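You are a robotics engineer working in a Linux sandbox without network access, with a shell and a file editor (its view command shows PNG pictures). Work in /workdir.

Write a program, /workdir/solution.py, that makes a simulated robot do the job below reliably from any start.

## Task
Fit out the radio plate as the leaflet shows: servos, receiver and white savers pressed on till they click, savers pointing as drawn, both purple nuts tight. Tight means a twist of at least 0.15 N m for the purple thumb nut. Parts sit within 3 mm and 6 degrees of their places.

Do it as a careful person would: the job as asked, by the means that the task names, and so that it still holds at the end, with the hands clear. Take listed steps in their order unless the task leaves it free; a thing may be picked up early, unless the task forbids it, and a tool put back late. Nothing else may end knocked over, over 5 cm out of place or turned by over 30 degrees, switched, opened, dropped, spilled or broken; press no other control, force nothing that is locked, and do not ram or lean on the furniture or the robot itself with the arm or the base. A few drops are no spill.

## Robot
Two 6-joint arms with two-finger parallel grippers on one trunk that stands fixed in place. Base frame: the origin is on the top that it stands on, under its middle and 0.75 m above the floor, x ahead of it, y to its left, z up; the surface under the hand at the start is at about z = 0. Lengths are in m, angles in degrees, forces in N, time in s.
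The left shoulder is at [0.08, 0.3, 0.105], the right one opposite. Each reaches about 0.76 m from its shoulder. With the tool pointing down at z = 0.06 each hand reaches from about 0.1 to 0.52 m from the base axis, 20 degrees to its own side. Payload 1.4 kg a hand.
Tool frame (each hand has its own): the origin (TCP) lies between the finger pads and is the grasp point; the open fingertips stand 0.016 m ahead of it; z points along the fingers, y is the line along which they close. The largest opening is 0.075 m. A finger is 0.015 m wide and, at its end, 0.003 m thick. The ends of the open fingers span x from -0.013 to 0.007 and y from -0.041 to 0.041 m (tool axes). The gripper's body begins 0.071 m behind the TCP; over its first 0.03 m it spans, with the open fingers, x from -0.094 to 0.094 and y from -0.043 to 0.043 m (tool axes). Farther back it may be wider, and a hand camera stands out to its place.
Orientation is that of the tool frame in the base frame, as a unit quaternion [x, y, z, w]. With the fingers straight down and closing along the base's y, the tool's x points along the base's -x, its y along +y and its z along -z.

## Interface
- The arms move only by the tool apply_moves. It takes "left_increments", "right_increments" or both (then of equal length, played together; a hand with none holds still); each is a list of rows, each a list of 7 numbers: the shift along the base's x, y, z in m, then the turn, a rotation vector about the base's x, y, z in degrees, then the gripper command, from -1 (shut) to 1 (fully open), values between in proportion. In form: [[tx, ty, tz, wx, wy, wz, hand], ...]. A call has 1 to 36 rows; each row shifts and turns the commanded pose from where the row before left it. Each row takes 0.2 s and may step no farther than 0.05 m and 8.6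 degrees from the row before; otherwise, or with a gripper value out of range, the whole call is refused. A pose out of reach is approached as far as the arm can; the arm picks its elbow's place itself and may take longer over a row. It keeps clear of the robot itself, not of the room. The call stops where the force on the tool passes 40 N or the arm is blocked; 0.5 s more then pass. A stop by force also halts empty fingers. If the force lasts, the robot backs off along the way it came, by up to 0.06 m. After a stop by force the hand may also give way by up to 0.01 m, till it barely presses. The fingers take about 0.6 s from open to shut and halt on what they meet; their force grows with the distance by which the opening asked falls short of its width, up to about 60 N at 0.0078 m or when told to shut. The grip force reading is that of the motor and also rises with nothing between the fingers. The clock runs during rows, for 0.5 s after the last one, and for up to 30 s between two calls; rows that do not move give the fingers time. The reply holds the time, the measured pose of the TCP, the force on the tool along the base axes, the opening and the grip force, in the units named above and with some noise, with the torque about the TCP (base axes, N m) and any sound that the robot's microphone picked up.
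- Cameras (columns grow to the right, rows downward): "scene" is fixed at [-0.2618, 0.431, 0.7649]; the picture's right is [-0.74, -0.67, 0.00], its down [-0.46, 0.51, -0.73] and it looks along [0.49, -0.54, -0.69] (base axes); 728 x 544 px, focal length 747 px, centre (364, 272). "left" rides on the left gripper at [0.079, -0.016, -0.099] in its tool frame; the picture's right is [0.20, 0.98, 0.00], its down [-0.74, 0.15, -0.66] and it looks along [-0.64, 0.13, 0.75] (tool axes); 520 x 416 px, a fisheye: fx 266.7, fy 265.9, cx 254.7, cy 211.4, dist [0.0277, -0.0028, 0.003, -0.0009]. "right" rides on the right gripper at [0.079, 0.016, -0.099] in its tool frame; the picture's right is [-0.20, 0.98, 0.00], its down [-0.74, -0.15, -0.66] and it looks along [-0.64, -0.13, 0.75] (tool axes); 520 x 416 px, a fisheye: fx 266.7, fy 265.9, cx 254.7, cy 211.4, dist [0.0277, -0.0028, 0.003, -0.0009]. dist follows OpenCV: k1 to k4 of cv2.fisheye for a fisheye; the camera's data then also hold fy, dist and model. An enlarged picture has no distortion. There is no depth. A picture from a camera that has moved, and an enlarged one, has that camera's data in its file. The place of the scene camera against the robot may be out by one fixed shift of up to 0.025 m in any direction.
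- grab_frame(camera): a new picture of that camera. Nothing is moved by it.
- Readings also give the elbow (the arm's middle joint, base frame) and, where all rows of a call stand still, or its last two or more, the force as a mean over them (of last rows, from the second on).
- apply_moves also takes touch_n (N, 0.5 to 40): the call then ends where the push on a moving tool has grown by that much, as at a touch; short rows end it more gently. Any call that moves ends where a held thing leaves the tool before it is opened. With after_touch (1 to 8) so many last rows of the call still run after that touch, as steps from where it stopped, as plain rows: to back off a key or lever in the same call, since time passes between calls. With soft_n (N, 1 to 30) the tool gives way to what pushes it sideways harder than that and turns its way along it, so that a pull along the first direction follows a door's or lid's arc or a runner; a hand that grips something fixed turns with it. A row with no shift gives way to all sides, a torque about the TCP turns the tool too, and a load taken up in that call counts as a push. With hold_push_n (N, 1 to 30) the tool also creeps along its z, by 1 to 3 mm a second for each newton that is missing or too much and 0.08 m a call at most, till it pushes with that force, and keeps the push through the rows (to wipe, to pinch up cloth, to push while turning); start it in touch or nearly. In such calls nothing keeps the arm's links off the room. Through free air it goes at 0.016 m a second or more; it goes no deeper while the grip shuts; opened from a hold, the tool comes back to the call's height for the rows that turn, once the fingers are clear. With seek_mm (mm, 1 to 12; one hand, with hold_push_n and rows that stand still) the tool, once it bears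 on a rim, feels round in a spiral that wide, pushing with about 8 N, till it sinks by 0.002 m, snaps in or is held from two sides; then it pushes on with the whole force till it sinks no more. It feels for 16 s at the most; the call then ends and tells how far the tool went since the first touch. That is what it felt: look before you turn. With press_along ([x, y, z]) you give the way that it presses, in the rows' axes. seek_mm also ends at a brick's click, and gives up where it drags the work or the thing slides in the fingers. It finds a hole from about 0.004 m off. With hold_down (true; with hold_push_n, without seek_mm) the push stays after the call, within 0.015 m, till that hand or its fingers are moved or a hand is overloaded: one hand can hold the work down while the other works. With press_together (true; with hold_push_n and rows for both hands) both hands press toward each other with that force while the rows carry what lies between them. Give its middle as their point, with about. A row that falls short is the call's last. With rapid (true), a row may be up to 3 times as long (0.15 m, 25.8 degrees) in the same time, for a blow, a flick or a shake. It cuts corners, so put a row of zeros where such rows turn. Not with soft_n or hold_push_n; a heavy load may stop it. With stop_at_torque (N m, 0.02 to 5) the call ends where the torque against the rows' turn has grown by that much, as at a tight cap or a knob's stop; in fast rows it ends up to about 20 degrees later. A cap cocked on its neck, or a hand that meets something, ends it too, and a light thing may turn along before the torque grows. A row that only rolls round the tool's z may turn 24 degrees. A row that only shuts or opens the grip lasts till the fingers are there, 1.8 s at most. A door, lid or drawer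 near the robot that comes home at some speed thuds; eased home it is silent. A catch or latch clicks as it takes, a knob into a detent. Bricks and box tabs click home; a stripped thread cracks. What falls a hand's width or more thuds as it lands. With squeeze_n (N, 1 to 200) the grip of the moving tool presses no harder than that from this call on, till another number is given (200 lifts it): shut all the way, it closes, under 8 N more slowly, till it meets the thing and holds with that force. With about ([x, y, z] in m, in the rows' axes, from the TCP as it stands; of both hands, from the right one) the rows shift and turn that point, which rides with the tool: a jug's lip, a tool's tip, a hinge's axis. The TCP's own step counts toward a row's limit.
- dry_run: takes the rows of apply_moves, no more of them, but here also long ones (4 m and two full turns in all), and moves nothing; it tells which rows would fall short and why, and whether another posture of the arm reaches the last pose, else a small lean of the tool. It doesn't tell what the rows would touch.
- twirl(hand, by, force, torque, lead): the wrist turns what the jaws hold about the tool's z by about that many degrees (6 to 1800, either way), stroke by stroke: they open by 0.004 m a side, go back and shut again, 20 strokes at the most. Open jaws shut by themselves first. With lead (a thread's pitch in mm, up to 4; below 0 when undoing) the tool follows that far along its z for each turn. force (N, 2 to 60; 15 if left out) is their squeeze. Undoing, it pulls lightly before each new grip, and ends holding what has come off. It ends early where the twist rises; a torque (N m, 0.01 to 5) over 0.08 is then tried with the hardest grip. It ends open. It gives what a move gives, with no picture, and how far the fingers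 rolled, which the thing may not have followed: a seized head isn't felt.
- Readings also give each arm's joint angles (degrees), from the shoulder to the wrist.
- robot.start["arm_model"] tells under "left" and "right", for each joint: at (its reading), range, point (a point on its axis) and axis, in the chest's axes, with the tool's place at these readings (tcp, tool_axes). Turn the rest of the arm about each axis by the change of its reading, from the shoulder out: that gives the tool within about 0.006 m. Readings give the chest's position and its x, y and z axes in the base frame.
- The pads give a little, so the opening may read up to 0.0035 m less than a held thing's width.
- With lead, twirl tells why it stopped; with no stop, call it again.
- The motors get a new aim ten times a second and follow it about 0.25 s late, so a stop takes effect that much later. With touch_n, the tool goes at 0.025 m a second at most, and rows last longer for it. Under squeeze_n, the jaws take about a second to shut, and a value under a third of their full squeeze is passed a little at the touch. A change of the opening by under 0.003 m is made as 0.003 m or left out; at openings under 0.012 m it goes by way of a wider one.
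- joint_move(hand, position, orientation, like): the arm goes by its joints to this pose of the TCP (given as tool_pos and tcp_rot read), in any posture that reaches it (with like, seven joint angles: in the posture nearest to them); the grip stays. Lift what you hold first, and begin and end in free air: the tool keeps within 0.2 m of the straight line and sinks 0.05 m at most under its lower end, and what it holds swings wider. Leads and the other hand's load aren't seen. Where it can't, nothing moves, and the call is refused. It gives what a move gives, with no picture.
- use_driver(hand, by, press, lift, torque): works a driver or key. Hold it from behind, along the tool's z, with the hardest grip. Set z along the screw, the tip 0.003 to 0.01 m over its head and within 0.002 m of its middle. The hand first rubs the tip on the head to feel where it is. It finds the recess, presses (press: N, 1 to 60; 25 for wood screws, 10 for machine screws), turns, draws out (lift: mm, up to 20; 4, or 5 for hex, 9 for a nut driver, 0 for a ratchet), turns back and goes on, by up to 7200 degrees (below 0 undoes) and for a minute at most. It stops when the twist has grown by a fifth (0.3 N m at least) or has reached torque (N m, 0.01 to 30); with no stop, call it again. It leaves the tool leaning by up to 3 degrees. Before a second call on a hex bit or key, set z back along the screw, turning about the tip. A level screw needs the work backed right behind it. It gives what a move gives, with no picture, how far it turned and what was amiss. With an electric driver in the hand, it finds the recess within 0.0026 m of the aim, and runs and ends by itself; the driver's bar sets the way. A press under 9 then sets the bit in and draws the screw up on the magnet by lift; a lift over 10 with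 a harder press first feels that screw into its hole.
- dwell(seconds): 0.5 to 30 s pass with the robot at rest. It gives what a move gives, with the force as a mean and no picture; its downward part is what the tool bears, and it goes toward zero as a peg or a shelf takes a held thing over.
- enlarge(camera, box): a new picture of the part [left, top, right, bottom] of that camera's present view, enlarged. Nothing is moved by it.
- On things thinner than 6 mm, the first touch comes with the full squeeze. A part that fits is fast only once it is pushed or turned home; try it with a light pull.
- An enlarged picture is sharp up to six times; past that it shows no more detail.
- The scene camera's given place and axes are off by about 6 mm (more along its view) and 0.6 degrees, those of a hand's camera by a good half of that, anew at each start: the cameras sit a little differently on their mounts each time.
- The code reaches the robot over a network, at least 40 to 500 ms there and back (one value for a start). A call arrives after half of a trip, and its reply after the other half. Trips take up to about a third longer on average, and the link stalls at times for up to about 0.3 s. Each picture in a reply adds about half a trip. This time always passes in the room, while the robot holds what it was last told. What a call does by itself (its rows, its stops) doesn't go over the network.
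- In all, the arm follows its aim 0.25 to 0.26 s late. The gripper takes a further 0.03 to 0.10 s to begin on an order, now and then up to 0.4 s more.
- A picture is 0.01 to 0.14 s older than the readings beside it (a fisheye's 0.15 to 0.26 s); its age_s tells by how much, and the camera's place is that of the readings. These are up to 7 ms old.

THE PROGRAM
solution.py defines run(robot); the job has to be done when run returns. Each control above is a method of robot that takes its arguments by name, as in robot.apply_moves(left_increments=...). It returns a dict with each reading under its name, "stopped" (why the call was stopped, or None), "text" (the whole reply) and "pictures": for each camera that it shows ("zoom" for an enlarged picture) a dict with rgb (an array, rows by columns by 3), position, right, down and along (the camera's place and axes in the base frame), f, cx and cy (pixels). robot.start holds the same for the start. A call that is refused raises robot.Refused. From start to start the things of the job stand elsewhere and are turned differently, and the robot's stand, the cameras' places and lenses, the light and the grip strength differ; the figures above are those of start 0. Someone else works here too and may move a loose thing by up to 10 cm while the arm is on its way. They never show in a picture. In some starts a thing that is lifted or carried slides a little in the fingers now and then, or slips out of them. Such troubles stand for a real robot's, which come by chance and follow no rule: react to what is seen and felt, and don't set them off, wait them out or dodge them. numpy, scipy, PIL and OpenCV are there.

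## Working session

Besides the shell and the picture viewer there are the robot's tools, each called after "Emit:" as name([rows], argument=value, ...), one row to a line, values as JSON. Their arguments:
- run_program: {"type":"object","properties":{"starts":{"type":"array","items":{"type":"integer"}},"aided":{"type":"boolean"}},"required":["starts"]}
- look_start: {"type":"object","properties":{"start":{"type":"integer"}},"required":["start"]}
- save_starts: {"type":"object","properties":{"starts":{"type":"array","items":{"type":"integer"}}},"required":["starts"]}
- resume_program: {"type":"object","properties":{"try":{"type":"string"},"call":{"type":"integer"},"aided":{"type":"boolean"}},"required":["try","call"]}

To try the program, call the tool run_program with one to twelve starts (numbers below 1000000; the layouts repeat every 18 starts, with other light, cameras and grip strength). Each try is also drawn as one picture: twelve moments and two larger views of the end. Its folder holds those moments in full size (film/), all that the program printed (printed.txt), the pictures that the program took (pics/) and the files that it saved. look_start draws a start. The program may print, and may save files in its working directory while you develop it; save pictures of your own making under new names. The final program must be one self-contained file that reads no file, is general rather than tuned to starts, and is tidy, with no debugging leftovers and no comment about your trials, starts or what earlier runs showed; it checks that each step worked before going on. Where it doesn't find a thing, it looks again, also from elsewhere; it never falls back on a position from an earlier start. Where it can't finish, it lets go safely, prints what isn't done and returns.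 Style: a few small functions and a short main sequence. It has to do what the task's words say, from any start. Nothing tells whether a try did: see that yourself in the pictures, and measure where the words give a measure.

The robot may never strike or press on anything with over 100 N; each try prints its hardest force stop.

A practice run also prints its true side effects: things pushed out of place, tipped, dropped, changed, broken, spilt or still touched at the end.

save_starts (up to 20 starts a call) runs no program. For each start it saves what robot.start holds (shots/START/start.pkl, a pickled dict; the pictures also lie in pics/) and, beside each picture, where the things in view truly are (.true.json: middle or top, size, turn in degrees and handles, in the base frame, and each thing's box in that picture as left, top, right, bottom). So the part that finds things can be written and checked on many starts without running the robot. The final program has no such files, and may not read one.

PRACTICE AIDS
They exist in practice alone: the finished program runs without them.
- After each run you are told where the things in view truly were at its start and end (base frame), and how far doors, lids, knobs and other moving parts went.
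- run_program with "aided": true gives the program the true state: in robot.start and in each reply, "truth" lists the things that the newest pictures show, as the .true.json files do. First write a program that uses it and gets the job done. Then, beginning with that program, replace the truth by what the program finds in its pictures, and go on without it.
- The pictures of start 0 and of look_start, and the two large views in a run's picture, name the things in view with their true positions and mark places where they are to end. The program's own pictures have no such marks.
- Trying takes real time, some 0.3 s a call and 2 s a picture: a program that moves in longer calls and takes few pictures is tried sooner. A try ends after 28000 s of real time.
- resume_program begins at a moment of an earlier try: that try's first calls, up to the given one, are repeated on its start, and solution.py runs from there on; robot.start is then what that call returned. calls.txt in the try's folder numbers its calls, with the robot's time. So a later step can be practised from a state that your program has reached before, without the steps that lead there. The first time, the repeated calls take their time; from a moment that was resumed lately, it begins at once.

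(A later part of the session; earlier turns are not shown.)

```bash
cd /workdir; cat src/i_carry.py src/j_nuts.py src/k_main.py; cat dev.py build.py
```

```text
# ---------------------------------------------------------------- picking and placing

OVER_THE_STUDS = 0.1
AIMS = np.vstack([np.zeros((4, 2)), circle(0, 0, 0.8, 4), circle(0, 0, 1.5, 6)]) * MM
PUSHES = (12, 18, 24, 30)


class Carry:
    """A part that an arm has picked up. `seen` is its pose in the tool's frame as the camera has it."""

    def __init__(self, bench, part, arm, grasp, lean, twist):
        self.bench, self.part, self.arm, self.grasp, self.depth_error = bench, part, arm, grasp, 0.0
        arm.opening = grasp.opening
        bench.travel(arm, raised(askew(arm, part.pose @ grasp.pose, lean, twist), 0.03))
        bench.see_loose(arm, part)
        T = askew(arm, part.pose @ grasp.pose, lean, twist)
        arm.land(raised(T, 0.014), 1.2 * MM)
        arm.glide(T, 3 * MM)
        arm.grip(0)
        if abs(arm.width - grasp.width + MM) > 3 * MM:
            raise Setback("the grasp missed")
        arm.carry, self.seen = self, inv(askew(arm, part.pose @ grasp.pose, lean, 0)) @ part.pose
        arm.glide(raised(arm.tool, 0.03))
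        self.look()

    @property
    def held(self):
        return pose(self.depth_error * unit(self.seen[:3, 3] - self.arm.mount[:3, 3])) @ self.seen

    def look(self):
        self.seen = self.bench.see_held(self.arm, self.part, self.seen)

    def let_go(self, room):
        self.arm.carry = None
        self.arm.grip(self.arm.width + room)
        self.arm.glide(raised(self.arm.tool, 0.033))

    def set_down(self, T):
        arm = self.arm
        self.bench.travel(arm, raised(T, 0.03) @ inv(self.held))
        with suppress(Setback):
            self.look()
            arm.land(raised(T, 0.005) @ inv(self.held), 3 * MM)
        arm.glide(raised(T, -0.002) @ inv(self.held), 2 * MM)
        arm.relax()
        self.part.pose = T
        self.let_go(0.016)

    def offset(self, place):
        """Looks how the part stands against a place on the plate."""
        self.look()
        self.plate = self.bench.see_plate(self.arm, screens=[(self.part.shape, self.arm.tool @ self.seen)], near=place)
        return gap(place, inv(self.plate) @ self.arm.tool @ self.held)

    def approach(self, place):
        """Brings the part high over its place, and from there straight down."""
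        T = self.bench.plate @ place @ inv(self.held)
        self.bench.travel(self.arm, raised(T, self.part.entry + 0.012), T[2, 3] - place[2, 3] + OVER_THE_STUDS)
        self.offset(place)
        self.arm.glide(raised(self.plate @ place, self.part.entry + 0.012) @ inv(self.held))

    def line_up(self, place, aim):
        """Holds the part just over the mouth of its place; gives its height."""
        for attempt in range(4):
            self.arm.land(self.plate @ pose((*aim, self.part.entry + 0.003)) @ place @ inv(self.held), 0.6 * MM)
            off = self.offset(place)
            if norm(off[:2] - aim) < (0.8 + 0.15 * attempt) * MM and norm(off[3:]) < 2 * DEG:
                break
        return off[2]

    def enter(self, place):
        """Feeds the part into the mouth of its place, and gives its height there.

        If it catches, it stands on the rim, which tells how far the camera is out; it is lifted for another try."""
        arm, entry = self.arm, self.part.entry
        for aim in AIMS:
            height = self.line_up(place, aim)
            arm.glide(raised(arm.tool, entry - height - 0.006), 1.5 * MM)
            *aside, height = self.offset(place)[:3]
            if norm(aside) < 4 * MM and height < entry - min(0.003, entry / 3):
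                return height
            if norm(aside) < 4 * MM and abs(height - entry) > MM:
                self.depth_error = np.clip(self.depth_error + 1.2 * (height - entry), -3 * MM, 4 * MM)
            arm.glide(raised(arm.tool, max(0, entry - height) + 0.004), 2 * MM)
        raise Setback("it does not go in")

    def push_home(self, place):
        """Takes the part down to its seat and, if it is to click, pushes harder till it does."""
        arm, clicks = self.arm, self.arm.clicks
        for _ in range(2):
            height = self.enter(place)
            arm.glide(raised(arm.tool, -height - 0.002), 3 * MM)
            for force in PUSHES if self.part.clicks else (4,):
                arm.press(force)
                if arm.clicks > clicks or not self.part.clicks and norm(self.offset(place)[:3]) < 5 * MM:
                    return
            arm.glide(raised(arm.tool, self.part.entry + 0.004), 3 * MM)
        raise Setback("it does not go home")


def fetch(bench, part, place):
    """Gets the part into a hand that can put it in its place. A grasp counts as poor till it has served."""
    for _ in range(6):
        bench.search([part])
        if part.pose is None:
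            raise Setback("it is not to be found")
        arm, grasp, slant, stop = plan(bench.arms, part, bench.plate @ place, bench.obstacles(part))
        say('PLAN', part.name, arm.name, grasp.tilt, slant, None if stop is None else stop[:3, 3] / MM)
        if not arm.calibrated:
            bench.look_about(arm)
            continue
        part.discourage(grasp, 5)
        carry = Carry(bench, part, arm, grasp, *slant)
        if stop is None:
            return carry
        carry.set_down(stop)
        part.discourage(grasp, -5)
    raise Setback("no good hold on it")


def fit(bench, part, place):
    """Puts a part in its place, presses it home, and checks that it stays there."""
    carry = fetch(bench, part, place)
    arm, clicks, obstacles = carry.arm, carry.arm.clicks, bench.obstacles(part)
    place = min(part.twins(place), key=lambda twin: stance_cost(
        arm, bench.plate @ twin @ inv(carry.held), carry.grasp, obstacles, part.entry + 0.012))
    carry.approach(place)
    carry.push_home(place)
    part.pose = bench.plate @ place
    carry.let_go(0.008)
    if part.clicks and arm.clicks <= clicks:
        raise Setback("it has sprung out again")
    if not part.clicks:
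        off = bench.see_placed(arm, part, place)
        part.pose = bench.plate @ place @ off
        if norm(off[:3, 3]) > 3.5 * MM:
            raise Setback("it does not lie in its place")
    part.place = place


# ---------------------------------------------------------------- the nuts

TWIST_LOOSE, TWIST_TIGHT, NOTCH = 0.18, 0.38, 3 * DEG


def stroke_for(bench, arm, nut, place, held, lift=0.0):
    """The longest run of places, a notch apart, through which the arm can turn a nut clockwise."""
    obstacles, longest, run, roll = bench.obstacles(nut), [], [], -np.inf
    for angle in np.arange(0, 600 * DEG, NOTCH):
        T = bench.plate @ raised(place, 1.5 * MM) @ flat(0, 0, -angle) @ inv(held)
        roll, last_roll = joints_for(arm.foot, T)[5], roll
        free = abs(roll) < 100 * DEG and stance_cost(arm, T, nut.grasps[0], obstacles, 0 if run else lift) < 7
        run = (run if roll > last_roll else []) + [place @ flat(0, 0, -angle)] if free else []
        longest = max(longest, run, key=len)
    return longest


def wind(arm, poses):
    """Turns the tool through the poses: briskly, but notch by notch while it feels a twist.

    Gives the angle turned, and whether the nut came tight."""
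    path, k, easy, stiff, hard = [joints_for(arm.foot, T) for T in poses], 1, 0, 0, 0
    while k < len(path) and hard < 2 and stiff < 12:
        if easy < 3:
            arm.follow([path[k]])
            twist = arm.reply[arm.name + "_moment"][2]
            say('twist', k, twist)
            easy, stiff = (easy + 1, 0) if twist < TWIST_LOOSE else (0, stiff + 1)
            k, hard = k + 1, hard + 1 if twist > TWIST_TIGHT else 0
        else:
            arm.follow(path[k:k + 4] + path[k + 4:-1:2] + path[-1:], stop_at_torque=0.25)
            k, easy = max(k + 1, np.abs(np.array(path)[:, 5] - arm.joints[5]).argmin() + 2), 0
    arm.relax()
    return k * NOTCH, hard == 2


def start_nut(bench, nut, place):
    """Sets a nut on its stud and gives it a first turn."""
    carry = fetch(bench, nut, place)
    stroke = stroke_for(bench, carry.arm, nut, place, carry.held, 0.022)
    if not stroke:
        raise Setback("no room to turn it")
    carry.approach(stroke[0])
    height = carry.enter(stroke[0])
    nut.place = place
    nut.turned, _ = wind(carry.arm, [raised(carry.plate @ T, height - 0.002) @ inv(carry.held) for T in stroke])
    carry.let_go(0.016)


def turn_nut(bench, nut):
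    """One stroke on a nut that is on its stud; tells whether it came tight."""
    choices = [(arm, grasp, stroke_for(bench, arm, nut, nut.place, inv(grasp.pose)))
               for arm in bench.arms for grasp in nut.grasps[:3]]
    arm, grasp, stroke = max(choices, key=lambda c: len(c[2]) * (3 - 2 * c[0].parked) / (1 + abs(c[1].tilt) / 30))
    if not stroke:
        raise Setback("no room to turn it")
    bench.calibrate(arm)
    arm.opening = grasp.opening
    start = bench.plate @ stroke[0] @ grasp.pose
    bench.travel(arm, start, start[2, 3] + 0.024)
    plate = bench.see_plate(arm, near=nut.place)
    poses = [raised(plate @ place @ grasp.pose, max(0.5, 2 - 0.2 * k) * MM) for k, place in enumerate(stroke)]
    arm.land(poses[0], 1 * MM, 3)
    arm.grip(0)
    if abs(arm.width - grasp.width + MM) > 3 * MM:
        raise Setback("the grasp missed")
    angle, tight = wind(arm, poses)
    nut.turned += angle
    say('NUT', nut.place[1, 3], round(nut.turned / DEG), tight)
    arm.grip(grasp.opening)
    arm.glide(raised(arm.tool, 0.022))
    return tight


def tighten(bench, nuts):
    """Runs the nuts down by turns, since the bar would tip on the battery, and tries each once more at the end."""
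    for _ in range(2):
        loose = list(nuts)
        while loose:
            nut = min(loose, key=lambda nut: nut.turned)
            if nut.turned > 10 * 2 * np.pi:
                raise Setback("a nut does not come tight")
            if turn_nut(bench, nut):
                loose.remove(nut)


# ---------------------------------------------------------------- the job

TRIES = 12


def recover(bench):
    """Backs off, looks about and puts down what is still held."""
    for arm in bench.arms:
        if arm.carry and arm.carry.part.place is None and arm.width < 4 * MM:
            arm.carry.part.pose = arm.carry = None
        if not arm.carry or arm.carry.part.place is not None:
            arm.carry = None
            arm.grip(max(arm.opening, arm.width + 0.012))
        if not arm.parked:
            arm.relax()
            arm.joint_play = JOINT_PLAY.copy()
            arm.glide(raised(arm.tool, 0.03))
    bench.take_stock()
    for carry in [arm.carry for arm in bench.arms if arm.carry]:
        obstacles = bench.obstacles(carry.part)
        places = [T for spot in free_spots(obstacles, carry.part) for T in carry.part.lyings(spot)]
        carry.set_down(min(places, key=lambda T: stance_cost(carry.arm, T @ inv(carry.held), carry.grasp, obstacles, 0.03)))


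def attempt(bench, step, *arguments):
    """Runs a step, and again after each setback."""
    for number in range(TRIES):
        try:
            if number:
                recover(bench)
            return step(bench, *arguments)
        except Setback as setback:
            say('SETBACK', setback)
            if number == TRIES - 1:
                raise


def run(robot):
    parts = [servo("blue"), servo("red"), receiver(), battery(), bar(), nut(), nut(), saver(), saver()]
    steering, throttle, radio, pack, clamp, *nuts, first_saver, second_saver = parts
    steps = [("finding the plate and the parts", Bench.get_ready),
             ("the steering servo", fit, steering, in_plate(-74, 0, 16)),
             ("the speed servo", fit, throttle, in_plate(-30, 0, 16)),
             ("the receiver", fit, radio, in_plate(14, 0, 43.5)),
             ("the battery", fit, pack, in_plate(66, 0, 43.5)),
             ("the battery bar", fit, clamp, in_plate(66, 0, 72.5)),
             ("the first nut", start_nut, nuts[0], in_plate(66, 35, 80.5)),
             ("the second nut", start_nut, nuts[1], in_plate(66, -35, 80.5)),
             ("tightening the nuts", tighten, nuts),
             ("the steering saver", fit, first_saver, in_plate(-74, -10, 56)),
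             ("the speed saver", fit, second_saver, in_plate(-30, -10, 56))]
    bench = Bench(robot, parts)
    try:
        while steps:
            attempt(bench, *steps[0][1:])
            steps.pop(0)
        print("The radio plate is fitted out.")
    except (Setback, robot.Refused) as trouble:
        print(f"Not done ({trouble}): {', '.join(name for name, *_ in steps)}.")
        with suppress(Setback, robot.Refused):
            recover(bench)
    for arm in bench.arms:
        with suppress(Setback, robot.Refused):
            bench.park(arm)
"""Development hooks: logging and overlays."""
import sys,time,os,pickle,traceback; sys.path.insert(0,'/workdir')
import sol
from sol import *
from harness import Log
from PIL import Image
np.set_printoptions(precision=1,suppress=True,linewidth=250)
U=np.r_[[MM]*3,[DEG]*3]
class S: n=0; robot=None; bench=None; step=0; truth={}
def say(*a):
    with open('log.txt','a') as f: print('[%d]'%S.robot.n,*a,file=f)
sol.say=say; sol.U=U
def overlay(tag,view,items,screens=()):
    img=view.rgb.copy()
    for shape,T in items:
        for u in visible_edges(shape,T,view,screens)[1]: cv2.circle(img,tuple(np.round(u*16).astype(int)),10,(0,255,0),-1,cv2.LINE_AA,4)
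    cv2.putText(img,'%d %s'%(S.robot.n,tag),(3,16),0,.55,(255,0,255),2)
    os.makedirs('ov',exist_ok=True); Image.fromarray(img).save('ov/%04d_%s.jpg'%(S.robot.n,tag.split()[0]),quality=85)
best={}
_M=Match.__init__
def M(self,sightings,start,prior,expected=None,screens=(),**k):
    _M(self,sightings,start,prior,expected,screens,**k)
    if 'm' not in best or self.score>best['m'].score: best.update(m=self,s=sightings,screens=screens,n=S.robot.n)
Match.__init__=M
def watch(cls,name,show):
    f=getattr(cls,name)
    def g(*a,**k):
        best.clear(); out=None; t=time.time(); ok=False
        try:
            out=f(*a,**k); ok=True; return out
        finally:
            if 'm' in best:
                m=best['m']; shape,view=best['s'][0]; overlay('%s %.2f'%(name,m.score),view,[(shape,m.pose)],best['screens'])
                if name.startswith('see'):
                    pic={k:v for k,v in S.pic.items() if k!='rgb'}
                    with open('fits.pkl','ab') as f_: pickle.dump(dict(n=S.robot.n,what=name,shape=getattr(shape,'tag','plate'),pic=pic,cam=view.pose,pose=m.pose,score=m.score,plate=a[0].plate,tool=a[1].tool,width=a[1].width),f_)
                say(name,'score %.2f/%d'%(m.score,m.support),show(out,*a) if ok else 'FAILED','%.1fs'%(time.time()-t))
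    setattr(cls,name,g)
watch(Arm,'find_mount',lambda o,arm:arm.mount[:3,3]/MM)
watch(Bench,'find_plate',lambda o,b:b.state[18:]/[MM,MM,DEG])
watch(Bench,'identify',lambda o,b,c,part,s:part.name)
watch(Bench,'see_plate',lambda o,b,arm,*a:(gap(b.plate,o)/U,b.state[18:]/[MM,MM,DEG],arm.offsets/DEG,(arm.foot-arm.given_foot)/MM))
watch(Bench,'see_loose',lambda o,b,arm,part,*a:part.middle/MM)
watch(Bench,'see_held',lambda o,b,arm,part,held:gap(held,o)/U)
watch(Bench,'see_placed',lambda o,*a:gap(np.eye(4),o)/U)
_call=Arm.call
PLAIN=('stops so far','left_','right_','chest','t:','right joints','left joints')
def call(self,control,**k):
    if S.robot.n>S.limit: say('CALL LIMIT'); raise Stop()
    r=_call(self,control,**k); extra=[l for l in r['text'].split('\n') if not l.startswith(PLAIN)]
    if extra: say('  >>',control,' | '.join(extra))
    return r
Arm.call=call
def wrap(robot):
    S.robot=Log(robot); return S.robot
def tell(robot,*keys):
    r=robot.grab_frame(camera='scene')
    say('truth',[(t['name'][:9],t['centre'],t['yaw'],t['tilt']) for t in r.get('truth',[]) if t['name'].startswith(keys)])
_View=View.__init__
def V(self,picture,cam):
    _View(self,picture,cam); S.pic=picture
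View.__init__=V
_Part=Part.__init__
def P_(self,name,shape,*a,**k):
    _Part(self,name,shape,*a,**k); shape.tag=name.split()[1]
Part.__init__=P_
_off=Carry.offset
def off(self,place):
    o=_off(self,place); say('OFF',self.part.name[:8],o/U,'F',self.arm.reply[self.arm.name+'_contact_force'],'de %.1f'%(self.depth_error/MM)); return o
Carry.offset=off
_press=Arm.press
def press(self,f):
    T=self.tool; _press(self,f); say('press',f,gap(T,self.tool)/U,self.reply[self.name+'_contact_force'])
Arm.press=press
def mapimg(b,name):
    o=b.obstacles(); img=np.zeros((*GRID_SIZE,3),np.uint8); img[b.bare]=(200,170,110); img[~b.bare]=np.clip(o.unseen[~b.bare,None]*[900,0,0]+60,0,255); img[o.known>0]=(0,0,255)
    Image.fromarray(img[::-1,::-1][60:430,130:800]).save(name)
def checkpoint(tag,b):
    hold=[b.scene,*b.arms]; r=b.scene.robot
    for a in hold: a.robot=None
    pickle.dump(b,open('ck_%s.pkl'%tag,'wb')); say('CHECKPOINT',tag)
    for a in hold: a.robot=r
def restore(robot,run,tag):
    """The bench as saved, with freshly built parts."""
    b=pickle.load(open('/workdir/runs/%s/ck_%s.pkl'%(run,tag),'rb'))
    for a in [b.scene,*b.arms]: a.robot=robot
    return b
_attempt=sol.attempt
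def attempt(bench,step,*a):
    if S.step==0 and getattr(S,'resume',None):
        old=restore(S.robot,S.resume[0],S.resume[1])
        for p,q in zip(bench.parts,old.parts): p.pose,p.place,p.turned=q.pose,q.place,getattr(q,'turned',0)
        old.parts=bench.parts; bench.__dict__.update(old.__dict__)
    S.step+=1; S.bench=bench
    if getattr(S,'resume',None) and S.step<=S.resume[1]: return
    if S.step>S.last: raise Stop()
    if S.step in S.skip: return
    say('STEP',S.step,'t',max(x.reply['t'] for x in bench.arms)); _attempt(bench,step,*a); checkpoint(S.step,bench)
    if S.step==1:
        mapimg(bench,'map.png'); T=S.robot.start.get('truth',[])
        for p in bench.parts:
            if p.pose is None: say('FOUND',p.name,None); continue
            c=[t for t in T if t['name'].startswith(p.colour)]
            if c:
                t=min(c,key=lambda t:norm(p.middle-t['centre'])); say('FOUND',p.name,(p.middle-t['centre'])/MM,'yaw %d'%((np.arctan2(*p.pose[1::-1,1])/DEG-90-t['yaw']+180)%360-180))
sol.attempt=attempt
class Stop(Exception): pass
def go(robot,last=99,resume=None,skip=(),limit=1100):
    S.last,S.resume,S.skip,S.limit=last,resume,skip,limit
    try: sol.run(wrap(robot))
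    except Stop: pass
    except Exception: say(traceback.format_exc()); print(traceback.format_exc()[-600:])
import glob,re
s=''.join(open(f).read().rstrip()+'\n\n\n' for f in sorted(glob.glob('/workdir/src/*.py'))).rstrip()+'\n'
open('/workdir/sol.py','w').write(s)
open('/workdir/final.py','w').write(re.sub(r'(?m)^ *say\(.*\n','',s))
```

```bash
cd /workdir; cat tmp/f.sh; cat tmp/sum.sh; . tmp/f.sh; f 037_start85 160 300
```

```text
f () 
{ 
    awk -v a=$2 -v b=$3 '{n=substr($1,2,length($1)-2)+0; if(n>=a&&n<=b)print}' runs/$1/log.txt | sed -E 's/, array\(\[[^]]*\]\), array\(\[[^]]*\]\), array\(\[[^]]*\]\)\)//; s/\(array//' | cut -c1-${4:-150}
}
# short digest of runs: tmp/sum.sh 031
for d in /workdir/runs/$1_start*; do echo "== $(basename $d): $(grep -c . $d/log.txt) lines, last step $(grep STEP $d/log.txt | tail -1)"; grep -E "SETBACK|Traceback|Error|>>" $d/log.txt | grep -v -E "heard: snap$|torque grew" | sed 's/; the commanded pose.*//; s/apply_moves//' | cut -c1-${2:-170} | head -${3:-12}; done
[162] see_held score 0.61/292 [-0.3 -0.2  0.2  0.2 -0.3  0. ] 1.7s
[163] see_plate score 0.72/229 ([-0.2,  1.2, -0.2,  0.2, -0.2, -0.1]) 1.8s
[163] OFF blue ser [-0.5 -0.2 28.1 -0.1  0.1 -0.1] F [0.3, -1.6, 0.5] de 0.0
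[165] see_held score 0.67/239 [ 1.8  0.3 -1.5  0.2  1.   0.1] 1.1s
[166] see_plate score 0.75/228 ([-0.1,  0.7, -0.6,  0.2, -0.2,  0. ]) 1.4s
[166] OFF blue ser [ 0.1  1.6 20.9  0.9  0.3 -0.2] F [0.5, 0.3, 1.2] de 0.0
[168] press 12 [ 0.4 -0.4 -0.2 -0.2 -0.4 -0.1] [-0.7, 1.5, 9.6]
[169]   >> apply_moves heard: snap
[169] press 18 [-0.3 -0.2 -1.1 -0.  -0.   0. ] [0.3, 1.3, 8.0]
[171] CHECKPOINT 2
[171] STEP 3 t 321.2
[172] PLAN red servo left -45 [0. 0.] [180.  60.   0.]
[175] loose red servo 0.78 0.77 [-0. -0.  0. -0.  0. -0.]
[175] see_loose score 0.78/376 [373.5  55.7   7.1] 3.3s
[181] see_held score 0.72/368 [-1.2  0.1  0.1 -0.7  0.1  0.4] 1.6s
[183] see_held score 0.65/369 [-0.1  0.2  0.1 -0.2  0.6 -0.3] 1.6s
[189] PLAN red servo right 0 [0. 0.] None
[192] loose red servo 0.62 0.62 [0. 0. 0. 0. 0. 0.]
[192] see_loose score 0.62/391 [183.1  62.6  22. ] 2.7s
[198] see_held score 0.67/285 [ 0.7  0.1 -1.1  0.   1.  -0.3] 2.8s
[200] see_held score 0.60/283 [ 0.6  0.1 -0.7 -0.5 -0.   0.1] 1.8s
[201] see_plate score 0.77/225 ([-0.1, -0.6,  0.5,  0.1,  0.1, -0.1]) 1.5s
[201] OFF red serv [-0.1 -0.4 86.6 -0.  -0.2 -0.4] F [1.0, 3.5, 1.5] de 0.0
[204] see_held score 0.63/286 [ 0.3 -0.  -0.2  0.   0.2 -0.5] 4.0s
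[205] see_plate score 0.79/207 ([-0.3,  0.9, -0.4,  0.2, -0.1,  0. ]) 1.8s
[205] OFF red serv [-0.4  2.5 28.7  0.5 -0.2  0.6] F [-0.3, 0.8, 0.7] de 0.0
[208] see_held score 0.61/284 [-0.4 -0.1  0.4 -0.1 -0.2  0.1] 1.7s
[209] see_plate score 0.79/214 ([ 0.1,  0.8,  0.1,  0.1, -0.2,  0. ]) 1.2s
[209] OFF red serv [ 0.2 -0.6 28.2 -0.2  0.  -0.1] F [0.9, -0.6, 0.8] de 0.0
[211] see_held score 0.67/232 [ 1.9  0.1 -1.6  0.4  0.9  0.5] 1.6s
[212] see_plate score 0.79/205 ([-0.1,  0.6, -0.1,  0.1, -0.1, -0. ]) 1.6s
[212] OFF red serv [ 0.1  1.3 21.1  0.7  0.5 -0.6] F [-0.5, -0.1, 0.7] de 0.0
[214] press 12 [ 0.2 -0.1 -0.2 -0.1 -0.3 -0.1] [0.8, -0.1, 9.6]
[215] press 18 [ 0.2 -0.4 -0.7 -0.   0.2 -0. ] [-0.8, 0.4, 7.2]
[216] press 24 [ 0.1 -0.1  0.  -0.1 -0.1  0. ] [-0.7, 0.3, 7.4]
[217] press 30 [-0.3  0.2  0.1 -0.1 -0.1  0.2] [1.0, -0.4, 9.3]
[218]   >> apply_moves heard: snap
[224] SETBACK something is in the way
[230] see_held score 0.58/293 [ 0.3  0.1  0.3 -0.   0.5  0.8] 1.6s
[232]   >> apply_moves heard: pop
[241] PLAN red servo right 0 [0. 0.] None
[243] loose red servo 0.26 0.33 [  -1.2   -1.     0.2   -0.7   -0.5 -175.1]
[243] see_loose score 0.33/380 FAILED 1.9s
[243] SETBACK it does not lie as it did
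[268] identify white saver [452.3 455.1  10. ] 0.34/178
[269] identify white saver [497.2 438.   10. ] 0.36/230
[270] identify white saver [333.4 183.3  10. ] 0.17/232
[271] identify white saver [ 273.4 -245.1   10. ] 0.48/233
[271] identify score 0.48/233 white saver 6.7s
[273] identify white saver [342.5 171.7  10. ] 0.20/114
[274] identify white saver [ 281.5 -265.7   10. ] 0.67/232
[274] identify score 0.67/232 white saver 2.7s
[277] identify red servo [466.6 665.8  10. ] 0.42/283
[277] identify score 0.42/283 red servo 1.8s
[287] identify red servo [463.5 630.3  10. ] 0.38/275
[287] identify score 0.38/275 red servo 1.9s
[288] SETBACK it is not to be found
```

```bash
cd /workdir; . tmp/f.sh; f 037_start80 236 300; echo; f 037_start82 66 125; echo; f 037_start87 330 400
```

```text
[241] identify yellow bar [464.3  95.1  10. ] 0.10/207
[242] identify yellow bar [463.7  30.2  10. ] 0.16/268
[242] identify score 0.16/268 yellow bar 2.1s
[242] PLAN red servo right 0 [0. 0.] None
[245] loose red servo 0.62 0.62 [0. 0. 0. 0. 0. 0.]
[245] see_loose score 0.62/393 [154.4  77.5  25.3] 1.6s
[251] see_held score 0.60/289 [ 1.8  0.1 -0.7 -0.3  1.5 -0. ] 1.7s
[253] see_held score 0.62/286 [ 0.7  0.1 -1.   0.1 -0.   0.1] 1.4s
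[254] see_plate score 0.79/233 ([-0.1, -1.9, -0.7, -0.2, -0.2, -0.1]) 1.2s
[254] OFF red serv [ 0.9  0.3 85.1  0.5  0.3 -0.3] F [0.2, 0.2, 1.9] de 0.0
[257] see_held score 0.64/288 [-0.2 -0.1  0.3 -0.  -0.1  0.1] 1.7s
[258] see_plate score 0.72/213 ([ 0.7,  0.8, -0.3, -0.1, -0.3,  0.1]) 2.0s
[258] OFF red serv [-3.8  0.4 28.5  0.   0.3 -0.3] F [0.8, -0.2, 1.5] de 0.0
[260] see_held score 0.64/288 [-0.  -0.   0.   0.  -0.  -0.1] 1.4s
[261] see_plate score 0.75/213 ([ 0.5,  0.6, -0.4, -0.1, -0.2, -0. ]) 1.4s
[261] OFF red serv [ 0.2 -0.6 28.5 -0.  -0.3  0.1] F [0.4, -0.9, 1.5] de 0.0
[263] see_held score 0.66/225 [-1.1 -0.1  0.9 -0.1 -0.6 -0. ] 1.5s
[264] see_plate score 0.76/209 ([ 0.5,  0.5, -0.6, -0. , -0.2, -0. ]) 2.1s
[264] OFF red serv [ 0.2 -1.7 18.3 -0.6 -0.4  0.1] F [0.6, -1.0, 1.4] de 0.0
[266] press 12 [-0.   0.1 -0.3 -0.1 -0.1  0. ] [0.5, -0.7, 8.8]
[267] press 18 [-0.   0.1  0.4 -0.1  0.   0. ] [0.0, -1.4, 6.8]
[268] press 24 [ 0.  -0.  -0.6 -0.1  0.   0. ] [-0.7, -1.8, 6.4]
[269] press 30 [-0.  -0.   0.2 -0.  -0.1  0. ] [1.9, -1.2, 8.1]
[272] see_held score 0.62/288 [ 1.3 -0.1 -0.6 -0.2  1.  -0.2] 2.0s
[273] see_plate score 0.75/211 ([ 0.4,  0.2, -0.6,  0. , -0.2,  0. ]) 1.7s
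[273] OFF red serv [ 0.2  1.3 28.1  1.1  0.  -0. ] F [0.2, -1.4, 0.5] de 0.0
[275] see_held score 0.63/290 [-0.  -0.   0.2 -0.1  0.1  0.1] 1.6s
[276] see_plate score 0.74/215 ([ 0.2,  0.1, -0.3,  0. , -0.2,  0. ]) 2.1s
[276] OFF red serv [ 0.1 -0.8 28.8 -0.1 -0.2 -0. ] F [0.0, -1.2, 1.0] de 0.0
[278] see_held score 0.61/228 [-1.3 -0.   1.1 -0.2 -0.7 -0.6] 2.1s
[279] see_plate score 0.75/208 ([ 0.4,  0.3, -0.3, -0. , -0.1,  0. ]) 1.9s
[279] OFF red serv [ 0.  -1.8 18.7 -0.8 -0.3  0.6] F [1.1, -2.0, 1.2] de 0.0
[281] press 12 [-0.  -0.  -0.2 -0.  -0.1  0. ] [0.6, -0.3, 9.0]
[282] press 18 [ 0.   0.  -0.6  0.  -0.   0. ] [0.2, -1.0, 6.7]
[283] press 24 [0. 0. 0. 0. 0. 0.] [0.7, -1.6, 7.2]
[284] press 30 [0. 0. 0. 0. 0. 0.] [0.2, -1.4, 6.8]
[285] SETBACK it does not go home
[292] see_held score 0.65/292 [ 1.5  0.1 -0.9  0.3  1.4  0.4] 1.4s
[299] identify yellow bar [463.8  30.2  10. ] 0.14/268
[300] identify yellow bar [463.8  95.5  10. ] 0.14/142
[300] identify score 0.14/268 yellow bar 2.9s
[300] PLAN red servo right 0 [0. 0.] None

[67] see_held score 0.67/264 [ 0.1 -0.5 -0.3  0.9 -0.4 -0.3] 1.2s
[68] see_plate score 0.72/333 ([0.2, 0.7, 0.5, 0.2, 0. , 0.1]) 1.3s
[68] OFF blue ser [ 2.   0.5 86.   4.6 -3.7 -0.8] F [2.0, 1.7, 1.9] de 0.0
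[73] see_held score 0.70/264 [ 0.  -0.  -0.1  0.  -0.  -0. ] 1.9s
[74] see_plate score 0.71/336 ([-0.6,  1.1,  0.1,  0.3,  0.2,  0. ]) 1.2s
[74] OFF blue ser [ 0.5 -1.8 28.8 -0.2  0.   0.2] F [1.0, -1.0, 2.0] de 0.0
[76] see_held score 0.69/264 [ 0. -0. -0.  0. -0.  0.] 1.3s
[77] see_plate score 0.71/343 ([-0.6,  0.9,  0.1,  0.2,  0.1,  0.1]) 1.3s
[77] OFF blue ser [ 0.6 -0.2 27.9 -0.2  0.   0.1] F [1.0, -1.5, 0.5] de 0.0
[79] see_held score 0.70/209 [ 0.9  0.1 -0.5 -0.   1.   0.2] 1.3s
[80] see_plate score 0.70/337 ([-0.3,  0.5,  0.2,  0.2,  0.1,  0. ]) 2.0s
[80] OFF blue ser [-0.2 -1.1 19.7 -1.1 -0.1 -0. ] F [0.9, -1.0, 0.5] de 0.0
[82] press 12 [-0.1  0.  -0.1 -0.1 -0.1  0.1] [0.0, 1.3, 12.7]
[83] press 18 [ 0.3 -0.1  0.1 -0.  -0.  -0.2] [-0.9, -0.3, 12.3]
[84] press 24 [-0.5  0.2  0.   0.  -0.2  0.2] [1.1, 0.8, 11.5]
[85]   >> apply_moves right hand out of reach, approached as far as the arm can: row 4 (row 4: the arm would meet the robot's body; short by 0.006 m a
[86] press 30 [-0.1 -0.3  0.  -0.   0.3 -0.1] [0.6, 0.3, 7.7]
[90] see_held score 0.71/264 [-0.9 -0.1  0.5  0.1 -1.  -0.2] 1.2s
[91] see_plate score 0.71/346 ([-0. ,  0.5,  0.2,  0.2,  0.1,  0. ]) 1.5s
[91] OFF blue ser [ 0.5  0.8 28.2  1.  -0.3  0.2] F [1.2, -0.4, 2.0] de 0.0
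[95] see_held score 0.70/264 [ 0. -0. -0. -0.  0.  0.] 1.6s
[96] see_plate score 0.72/343 ([-0.1,  0.5,  0.2,  0.2,  0. ,  0. ]) 1.5s
[96] OFF blue ser [ 0.7  0.3 28.7  0.1 -0.1  0.1] F [2.3, 0.1, 1.9] de 0.0
[98] see_held score 0.70/209 [ 0.9  0.1 -0.5 -0.   1.   0.2] 1.8s
[99] see_plate score 0.70/337 ([-0.3,  0.1,  0.1,  0.1,  0.2, -0.1]) 1.6s
[99] OFF blue ser [ 0.1 -0.5 19.8 -1.1 -0.  -0.1] F [1.0, 0.0, 2.2] de 0.0
[101] press 12 [-0.  -0.1 -0.1  0.  -0.2 -0. ] [0.5, 1.2, 11.6]
[102] press 18 [-0.   0.1 -0.   0.   0.   0. ] [0.5, 0.0, 10.7]
[103] press 24 [ 0.4 -0.2  0.  -0.  -0.  -0.2] [-0.4, -0.2, 12.2]
[104]   >> apply_moves right hand out of reach, approached as far as the arm can: row 4 (row 4: the arm would meet the robot's body; short by 0.004 m 
[105] press 30 [-0.4 -0.3  0.4 -0.1  0.1  0. ] [-0.8, -0.2, 6.6]
[106] SETBACK it does not go home
[112] see_held score 0.67/262 [-1.2 -0.1  0.9 -0.  -0.7 -0.1] 1.9s
[118] PLAN blue servo right 0 [0. 0.] None
[120] loose blue servo 0.72 0.72 [-0. -0.  0. -0.  0. -0.]
[120] see_loose score 0.72/390 [180.9  78.5  22.7] 1.5s
[125] see_held score 0.67/273 [-1.5  0.   0.2 -0.1 -0.6 -0.5] 1.4s

[331] see_held score 0.58/287 [-0.6  0.3  0.2 -0.5 -0.7 -0.2] 1.6s
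[332] see_plate score 0.74/327 ([ 0.1,  0. , -0.1, -0. , -0.1,  0. ]) 1.1s
[332] OFF red serv [-1.4  3.  30.7  1.6  0.7 -0.1] F [0.4, -1.0, 1.4] de 0.0
[339] see_held score 0.62/284 [-0.  -0.2  0.1  0.3  0.   0.1] 1.3s
[340] see_plate score 0.73/331 ([-0.1,  0. , -0.1,  0. ,  0. , -0. ]) 1.6s
[340] OFF red serv [ 0.2  3.2 30.9  0.5  0.1 -0.2] F [0.6, -0.3, 1.1] de 0.0
[347] see_held score 0.60/286 [-0.   0.  -0.  -0.  -0.1 -0. ] 1.1s
[348] see_plate score 0.74/316 ([ 0.2, -0.2,  0. , -0. , -0.1,  0. ]) 1.1s
[348] OFF red serv [-1.   0.7 29.6  0.3 -0.   0.1] F [0.0, -1.9, 1.3] de 0.0
[353] see_held score 0.61/291 [ 0.1  0.1 -0.3  0.   0.  -0. ] 1.1s
[354] see_plate score 0.73/316 ([ 0.2,  0.1, -0.1, -0. , -0. , -0. ]) 1.3s
[354] OFF red serv [ 0.6 -0.5 29.4  0.1  0.1  0.2] F [-0.1, -1.2, 0.9] de 0.0
[356] see_held score 0.64/237 [ 0.4  0.1 -0.  -0.2  0.6 -0. ] 1.0s
[357] see_plate score 0.72/307 ([ 0.2,  0.1,  0. ,  0. , -0.1, -0. ]) 1.3s
[357] OFF red serv [-0.5 -0.5 19.8 -0.4  0.2  0.2] F [0.2, 0.0, 1.2] de 0.0
[359] press 12 [-0.  -0.1 -0.1 -0.1 -0.1  0.1] [-1.3, -1.7, 6.4]
[360] press 18 [ 0.   0.1 -0.   0.1  0.2 -0.1] [0.3, -1.4, 6.1]
[361] press 24 [-0.  -0.1 -0.  -0.1  0.  -0. ] [-1.2, -0.8, 6.0]
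[362] press 30 [ 0.1 -0.1 -0.1  0.  -0.2 -0. ] [0.9, 0.6, 8.8]
[363] SETBACK it does not go home
[369] see_held score 0.62/295 [-0.9 -0.2  0.3  0.5 -1.   0.5] 1.0s
[375] PLAN red servo right 0 [0. 0.] None
[377] loose red servo 0.64 0.64 [0. 0. 0. 0. 0. 0.]
[377] see_loose score 0.64/391 [ 179.1 -119.    22.8] 1.7s
[383] see_held score 0.57/268 [-0.5  0.1  0.6 -0.2 -0.3 -0.1] 1.1s
[385] see_held score 0.61/285 [ 0.5  0.1 -0.8  0.2 -0.  -0.1] 1.1s
[386] see_plate score 0.69/167 ([-0.6, -1.7, -0. , -0.1,  0.1, -0.3]) 1.1s
[386] OFF red serv [ 25.4 -42.1  84.2   0.1  -0.6   0.2] F [-4.9, -1.1, -3.4] de 0.0
[390] see_held score 0.60/303 [-0.2 -0.2 -0.   0.6 -0.5  0.2] 1.5s
[391] see_plate score 0.74/318 ([ 0.2,  0.3, -0.1, -0. , -0.1,  0. ]) 1.3s
[391] OFF red serv [ 2.2 -0.4 29.4  0.4 -0.6 -0.6] F [1.2, -1.1, 0.7] de 0.0
[395] see_held score 0.66/264 [ 0.1 -0.1 -0.2 -0.6  0.1 -0.1] 1.7s
[396] see_plate score 0.75/325 ([ 0.2,  0.2, -0.1,  0. , -0.1,  0. ]) 1.1s
[396] OFF red serv [-0.3  0.4 30.   0.1  0.8  0.1] F [0.8, -0.7, 0.6] de 0.0
[398] see_held score 0.62/206 [ 0.5 -0.1 -0.2  0.3  0.7 -0. ] 1.5s
[399] see_plate score 0.71/313 ([ 0.1,  0.1, -0.2,  0. , -0. ,  0. ]) 1.4s
[399] OFF red serv [ 0.3 -0.5 18.4 -0.6  0.3  0.2] F [0.9, 0.3, 1.7] de 0.0
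```

```bash
cd /workdir; cat harness.py; cat tmp/geo.py; ls runs/037_start80 | head -30; head -c 1500 runs/037_start80/calls.txt
```

```text
import pickle,os,time,numpy as np
class Log:
    """Proxy that records every call (without the pixels) in log.pkl."""
    def __init__(s,robot):
        s._r=robot; s.start=robot.start; s.Refused=robot.Refused; s.n=0; s.f=open('log.pkl','wb'); s._w('start',{},robot.start)
    def _w(s,name,k,r):
        r=dict(r); r['pictures']={c:{a:b for a,b in p.items() if a!='rgb'} for c,p in r.get('pictures',{}).items()}
        pickle.dump((s.n,name,k,r),s.f); s.f.flush()
    def note(s,tag,**k):
        pickle.dump((s.n,'note:'+tag,k,{}),s.f); s.f.flush()
    def __getattr__(s,name):
        def call(**k):
            r=getattr(s._r,name)(**k); s.n+=1; s._w(name,k,r); return r
        return call
def load(d):
    out=[]
    with open(d+'/log.pkl','rb') as f:
        while True:
            try: out.append(pickle.load(f))
            except EOFError: return out
def pics(d):
    """call number -> picture dict with rgb, for calls that took a picture"""
    from PIL import Image
    import glob
    files=sorted(f for f in glob.glob(d+'/pics/*.png') if not os.path.basename(f).startswith('000_'))
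    L=[e for e in load(d) if e[1] in('enlarge','grab_frame')]
    out={}
    for e,f in zip(L,files):
        p=dict(next(iter(e[3]['pictures'].values()))); p['file']=f; p['camera']=e[2]['camera']; out[e[0]]=p
    return out
def rgb(p):
    from PIL import Image
    p=dict(p); p['rgb']=np.array(Image.open(p['file']).convert('RGB')); return p
from sol import *; from harness import load; import sys,pickle
np.set_printoptions(precision=1,suppress=True,linewidth=220)
run=sys.argv[1]; b=pickle.load(open('runs/%s/ck_1.pkl'%run,'rb')); side=sys.argv[4] if len(sys.argv)>4 else 'right'
arm=[a for a in b.arms if a.side==side][0]
for n,name,k,r in load('runs/'+run):
    if int(sys.argv[2])<=n<=int(sys.argv[3]) and side+'_tool_pos' in r:
        q=joints_for(arm.given_foot,arm.pose_in(r))+arm.offsets; T,P,A=linkage(arm.foot,q)
        H=put(T,HAND_BODY)
        print(n,name[:5],'q',q/DEG,'tcp',T[:3,3]/MM,'elbow',P[2]/MM,'j4',P[3]/MM,'j5',P[4]/MM,'cam',(T@arm.mount)[:3,3]/MM,'low',H[H[:,2].argmin()]/MM,'F',r[side+'_contact_force'])
calls.txt
ck_1.pkl
ck_2.pkl
ck_3.pkl
ck_4.pkl
film
film.png
fits.pkl
log.pkl
log.txt
map.png
ov
pics
printed.txt
solution.py
1 0.3 s grab_frame
2 4.6 s enlarge
3 5.4 s enlarge
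4 6.0 s grab_frame
5 8.2 s apply_moves
6 8.6 s enlarge
7 10.4 s apply_moves
8 10.8 s enlarge
9 12.6 s apply_moves
10 12.9 s enlarge
11 20.3 s apply_moves
12 20.6 s enlarge
13 25.5 s apply_moves
14 25.9 s enlarge
15 30.5 s apply_moves
16 30.9 s enlarge
17 36.7 s apply_moves
18 37.0 s enlarge
19 42.9 s apply_moves
20 43.2 s enlarge
21 47.4 s apply_moves
22 47.7 s enlarge
23 52.6 s apply_moves
24 53.0 s grab_frame
25 53.6 s enlarge
26 54.8 s enlarge
27 55.9 s enlarge
28 56.6 s enlarge
29 57.3 s enlarge
30 58.0 s enlarge
31 58.9 s enlarge
32 59.5 s enlarge
33 60.7 s enlarge
34 61.4 s enlarge
35 62.3 s enlarge
36 63.1 s enlarge
37 64.3 s enlarge
38 65.1 s enlarge
39 65.9 s enlarge
40 66.8 s enlarge
41 71.3 s apply_moves
42 71.6 s grab_frame
43 72.3 s enlarge
44 76.6 s apply_moves
45 76.9 s grab_frame
46 77.6 s enlarge
47 84.4 s apply_moves
48 84.8 s grab_frame
49 85.8 s grab_frame
50 86.5 s enlarge
51 87.2 s enlarge
52 92.4 s apply_moves
53 92.8 s grab_frame
54 93.5 s enlarge
55 94.2 s enlarge
56 95.2 s grab_frame
57 95.9 s enlarge
58 96.5 s enlarge
59 101.5 s apply_moves
60 101.8 s grab_frame
61 102.9 s grab_frame
62 103.7 s enlarge
63 104.4 s enlarge
64 110.2 s apply_moves
65 110.6 s grab_frame
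66 111.6 s grab_frame
67 112.3 s enlarge
68 113.0 s enlarge
69 118.4 s apply_moves
70 118.7 s grab_frame
71 119.5 s enlarge
72 120.4 s grab_frame
73 121.2 s enlarge
74 121.9 s enlarge
75 129.4 s apply_moves
76 129.8 s grab_frame
77 130.6 # notes (dev only)
```

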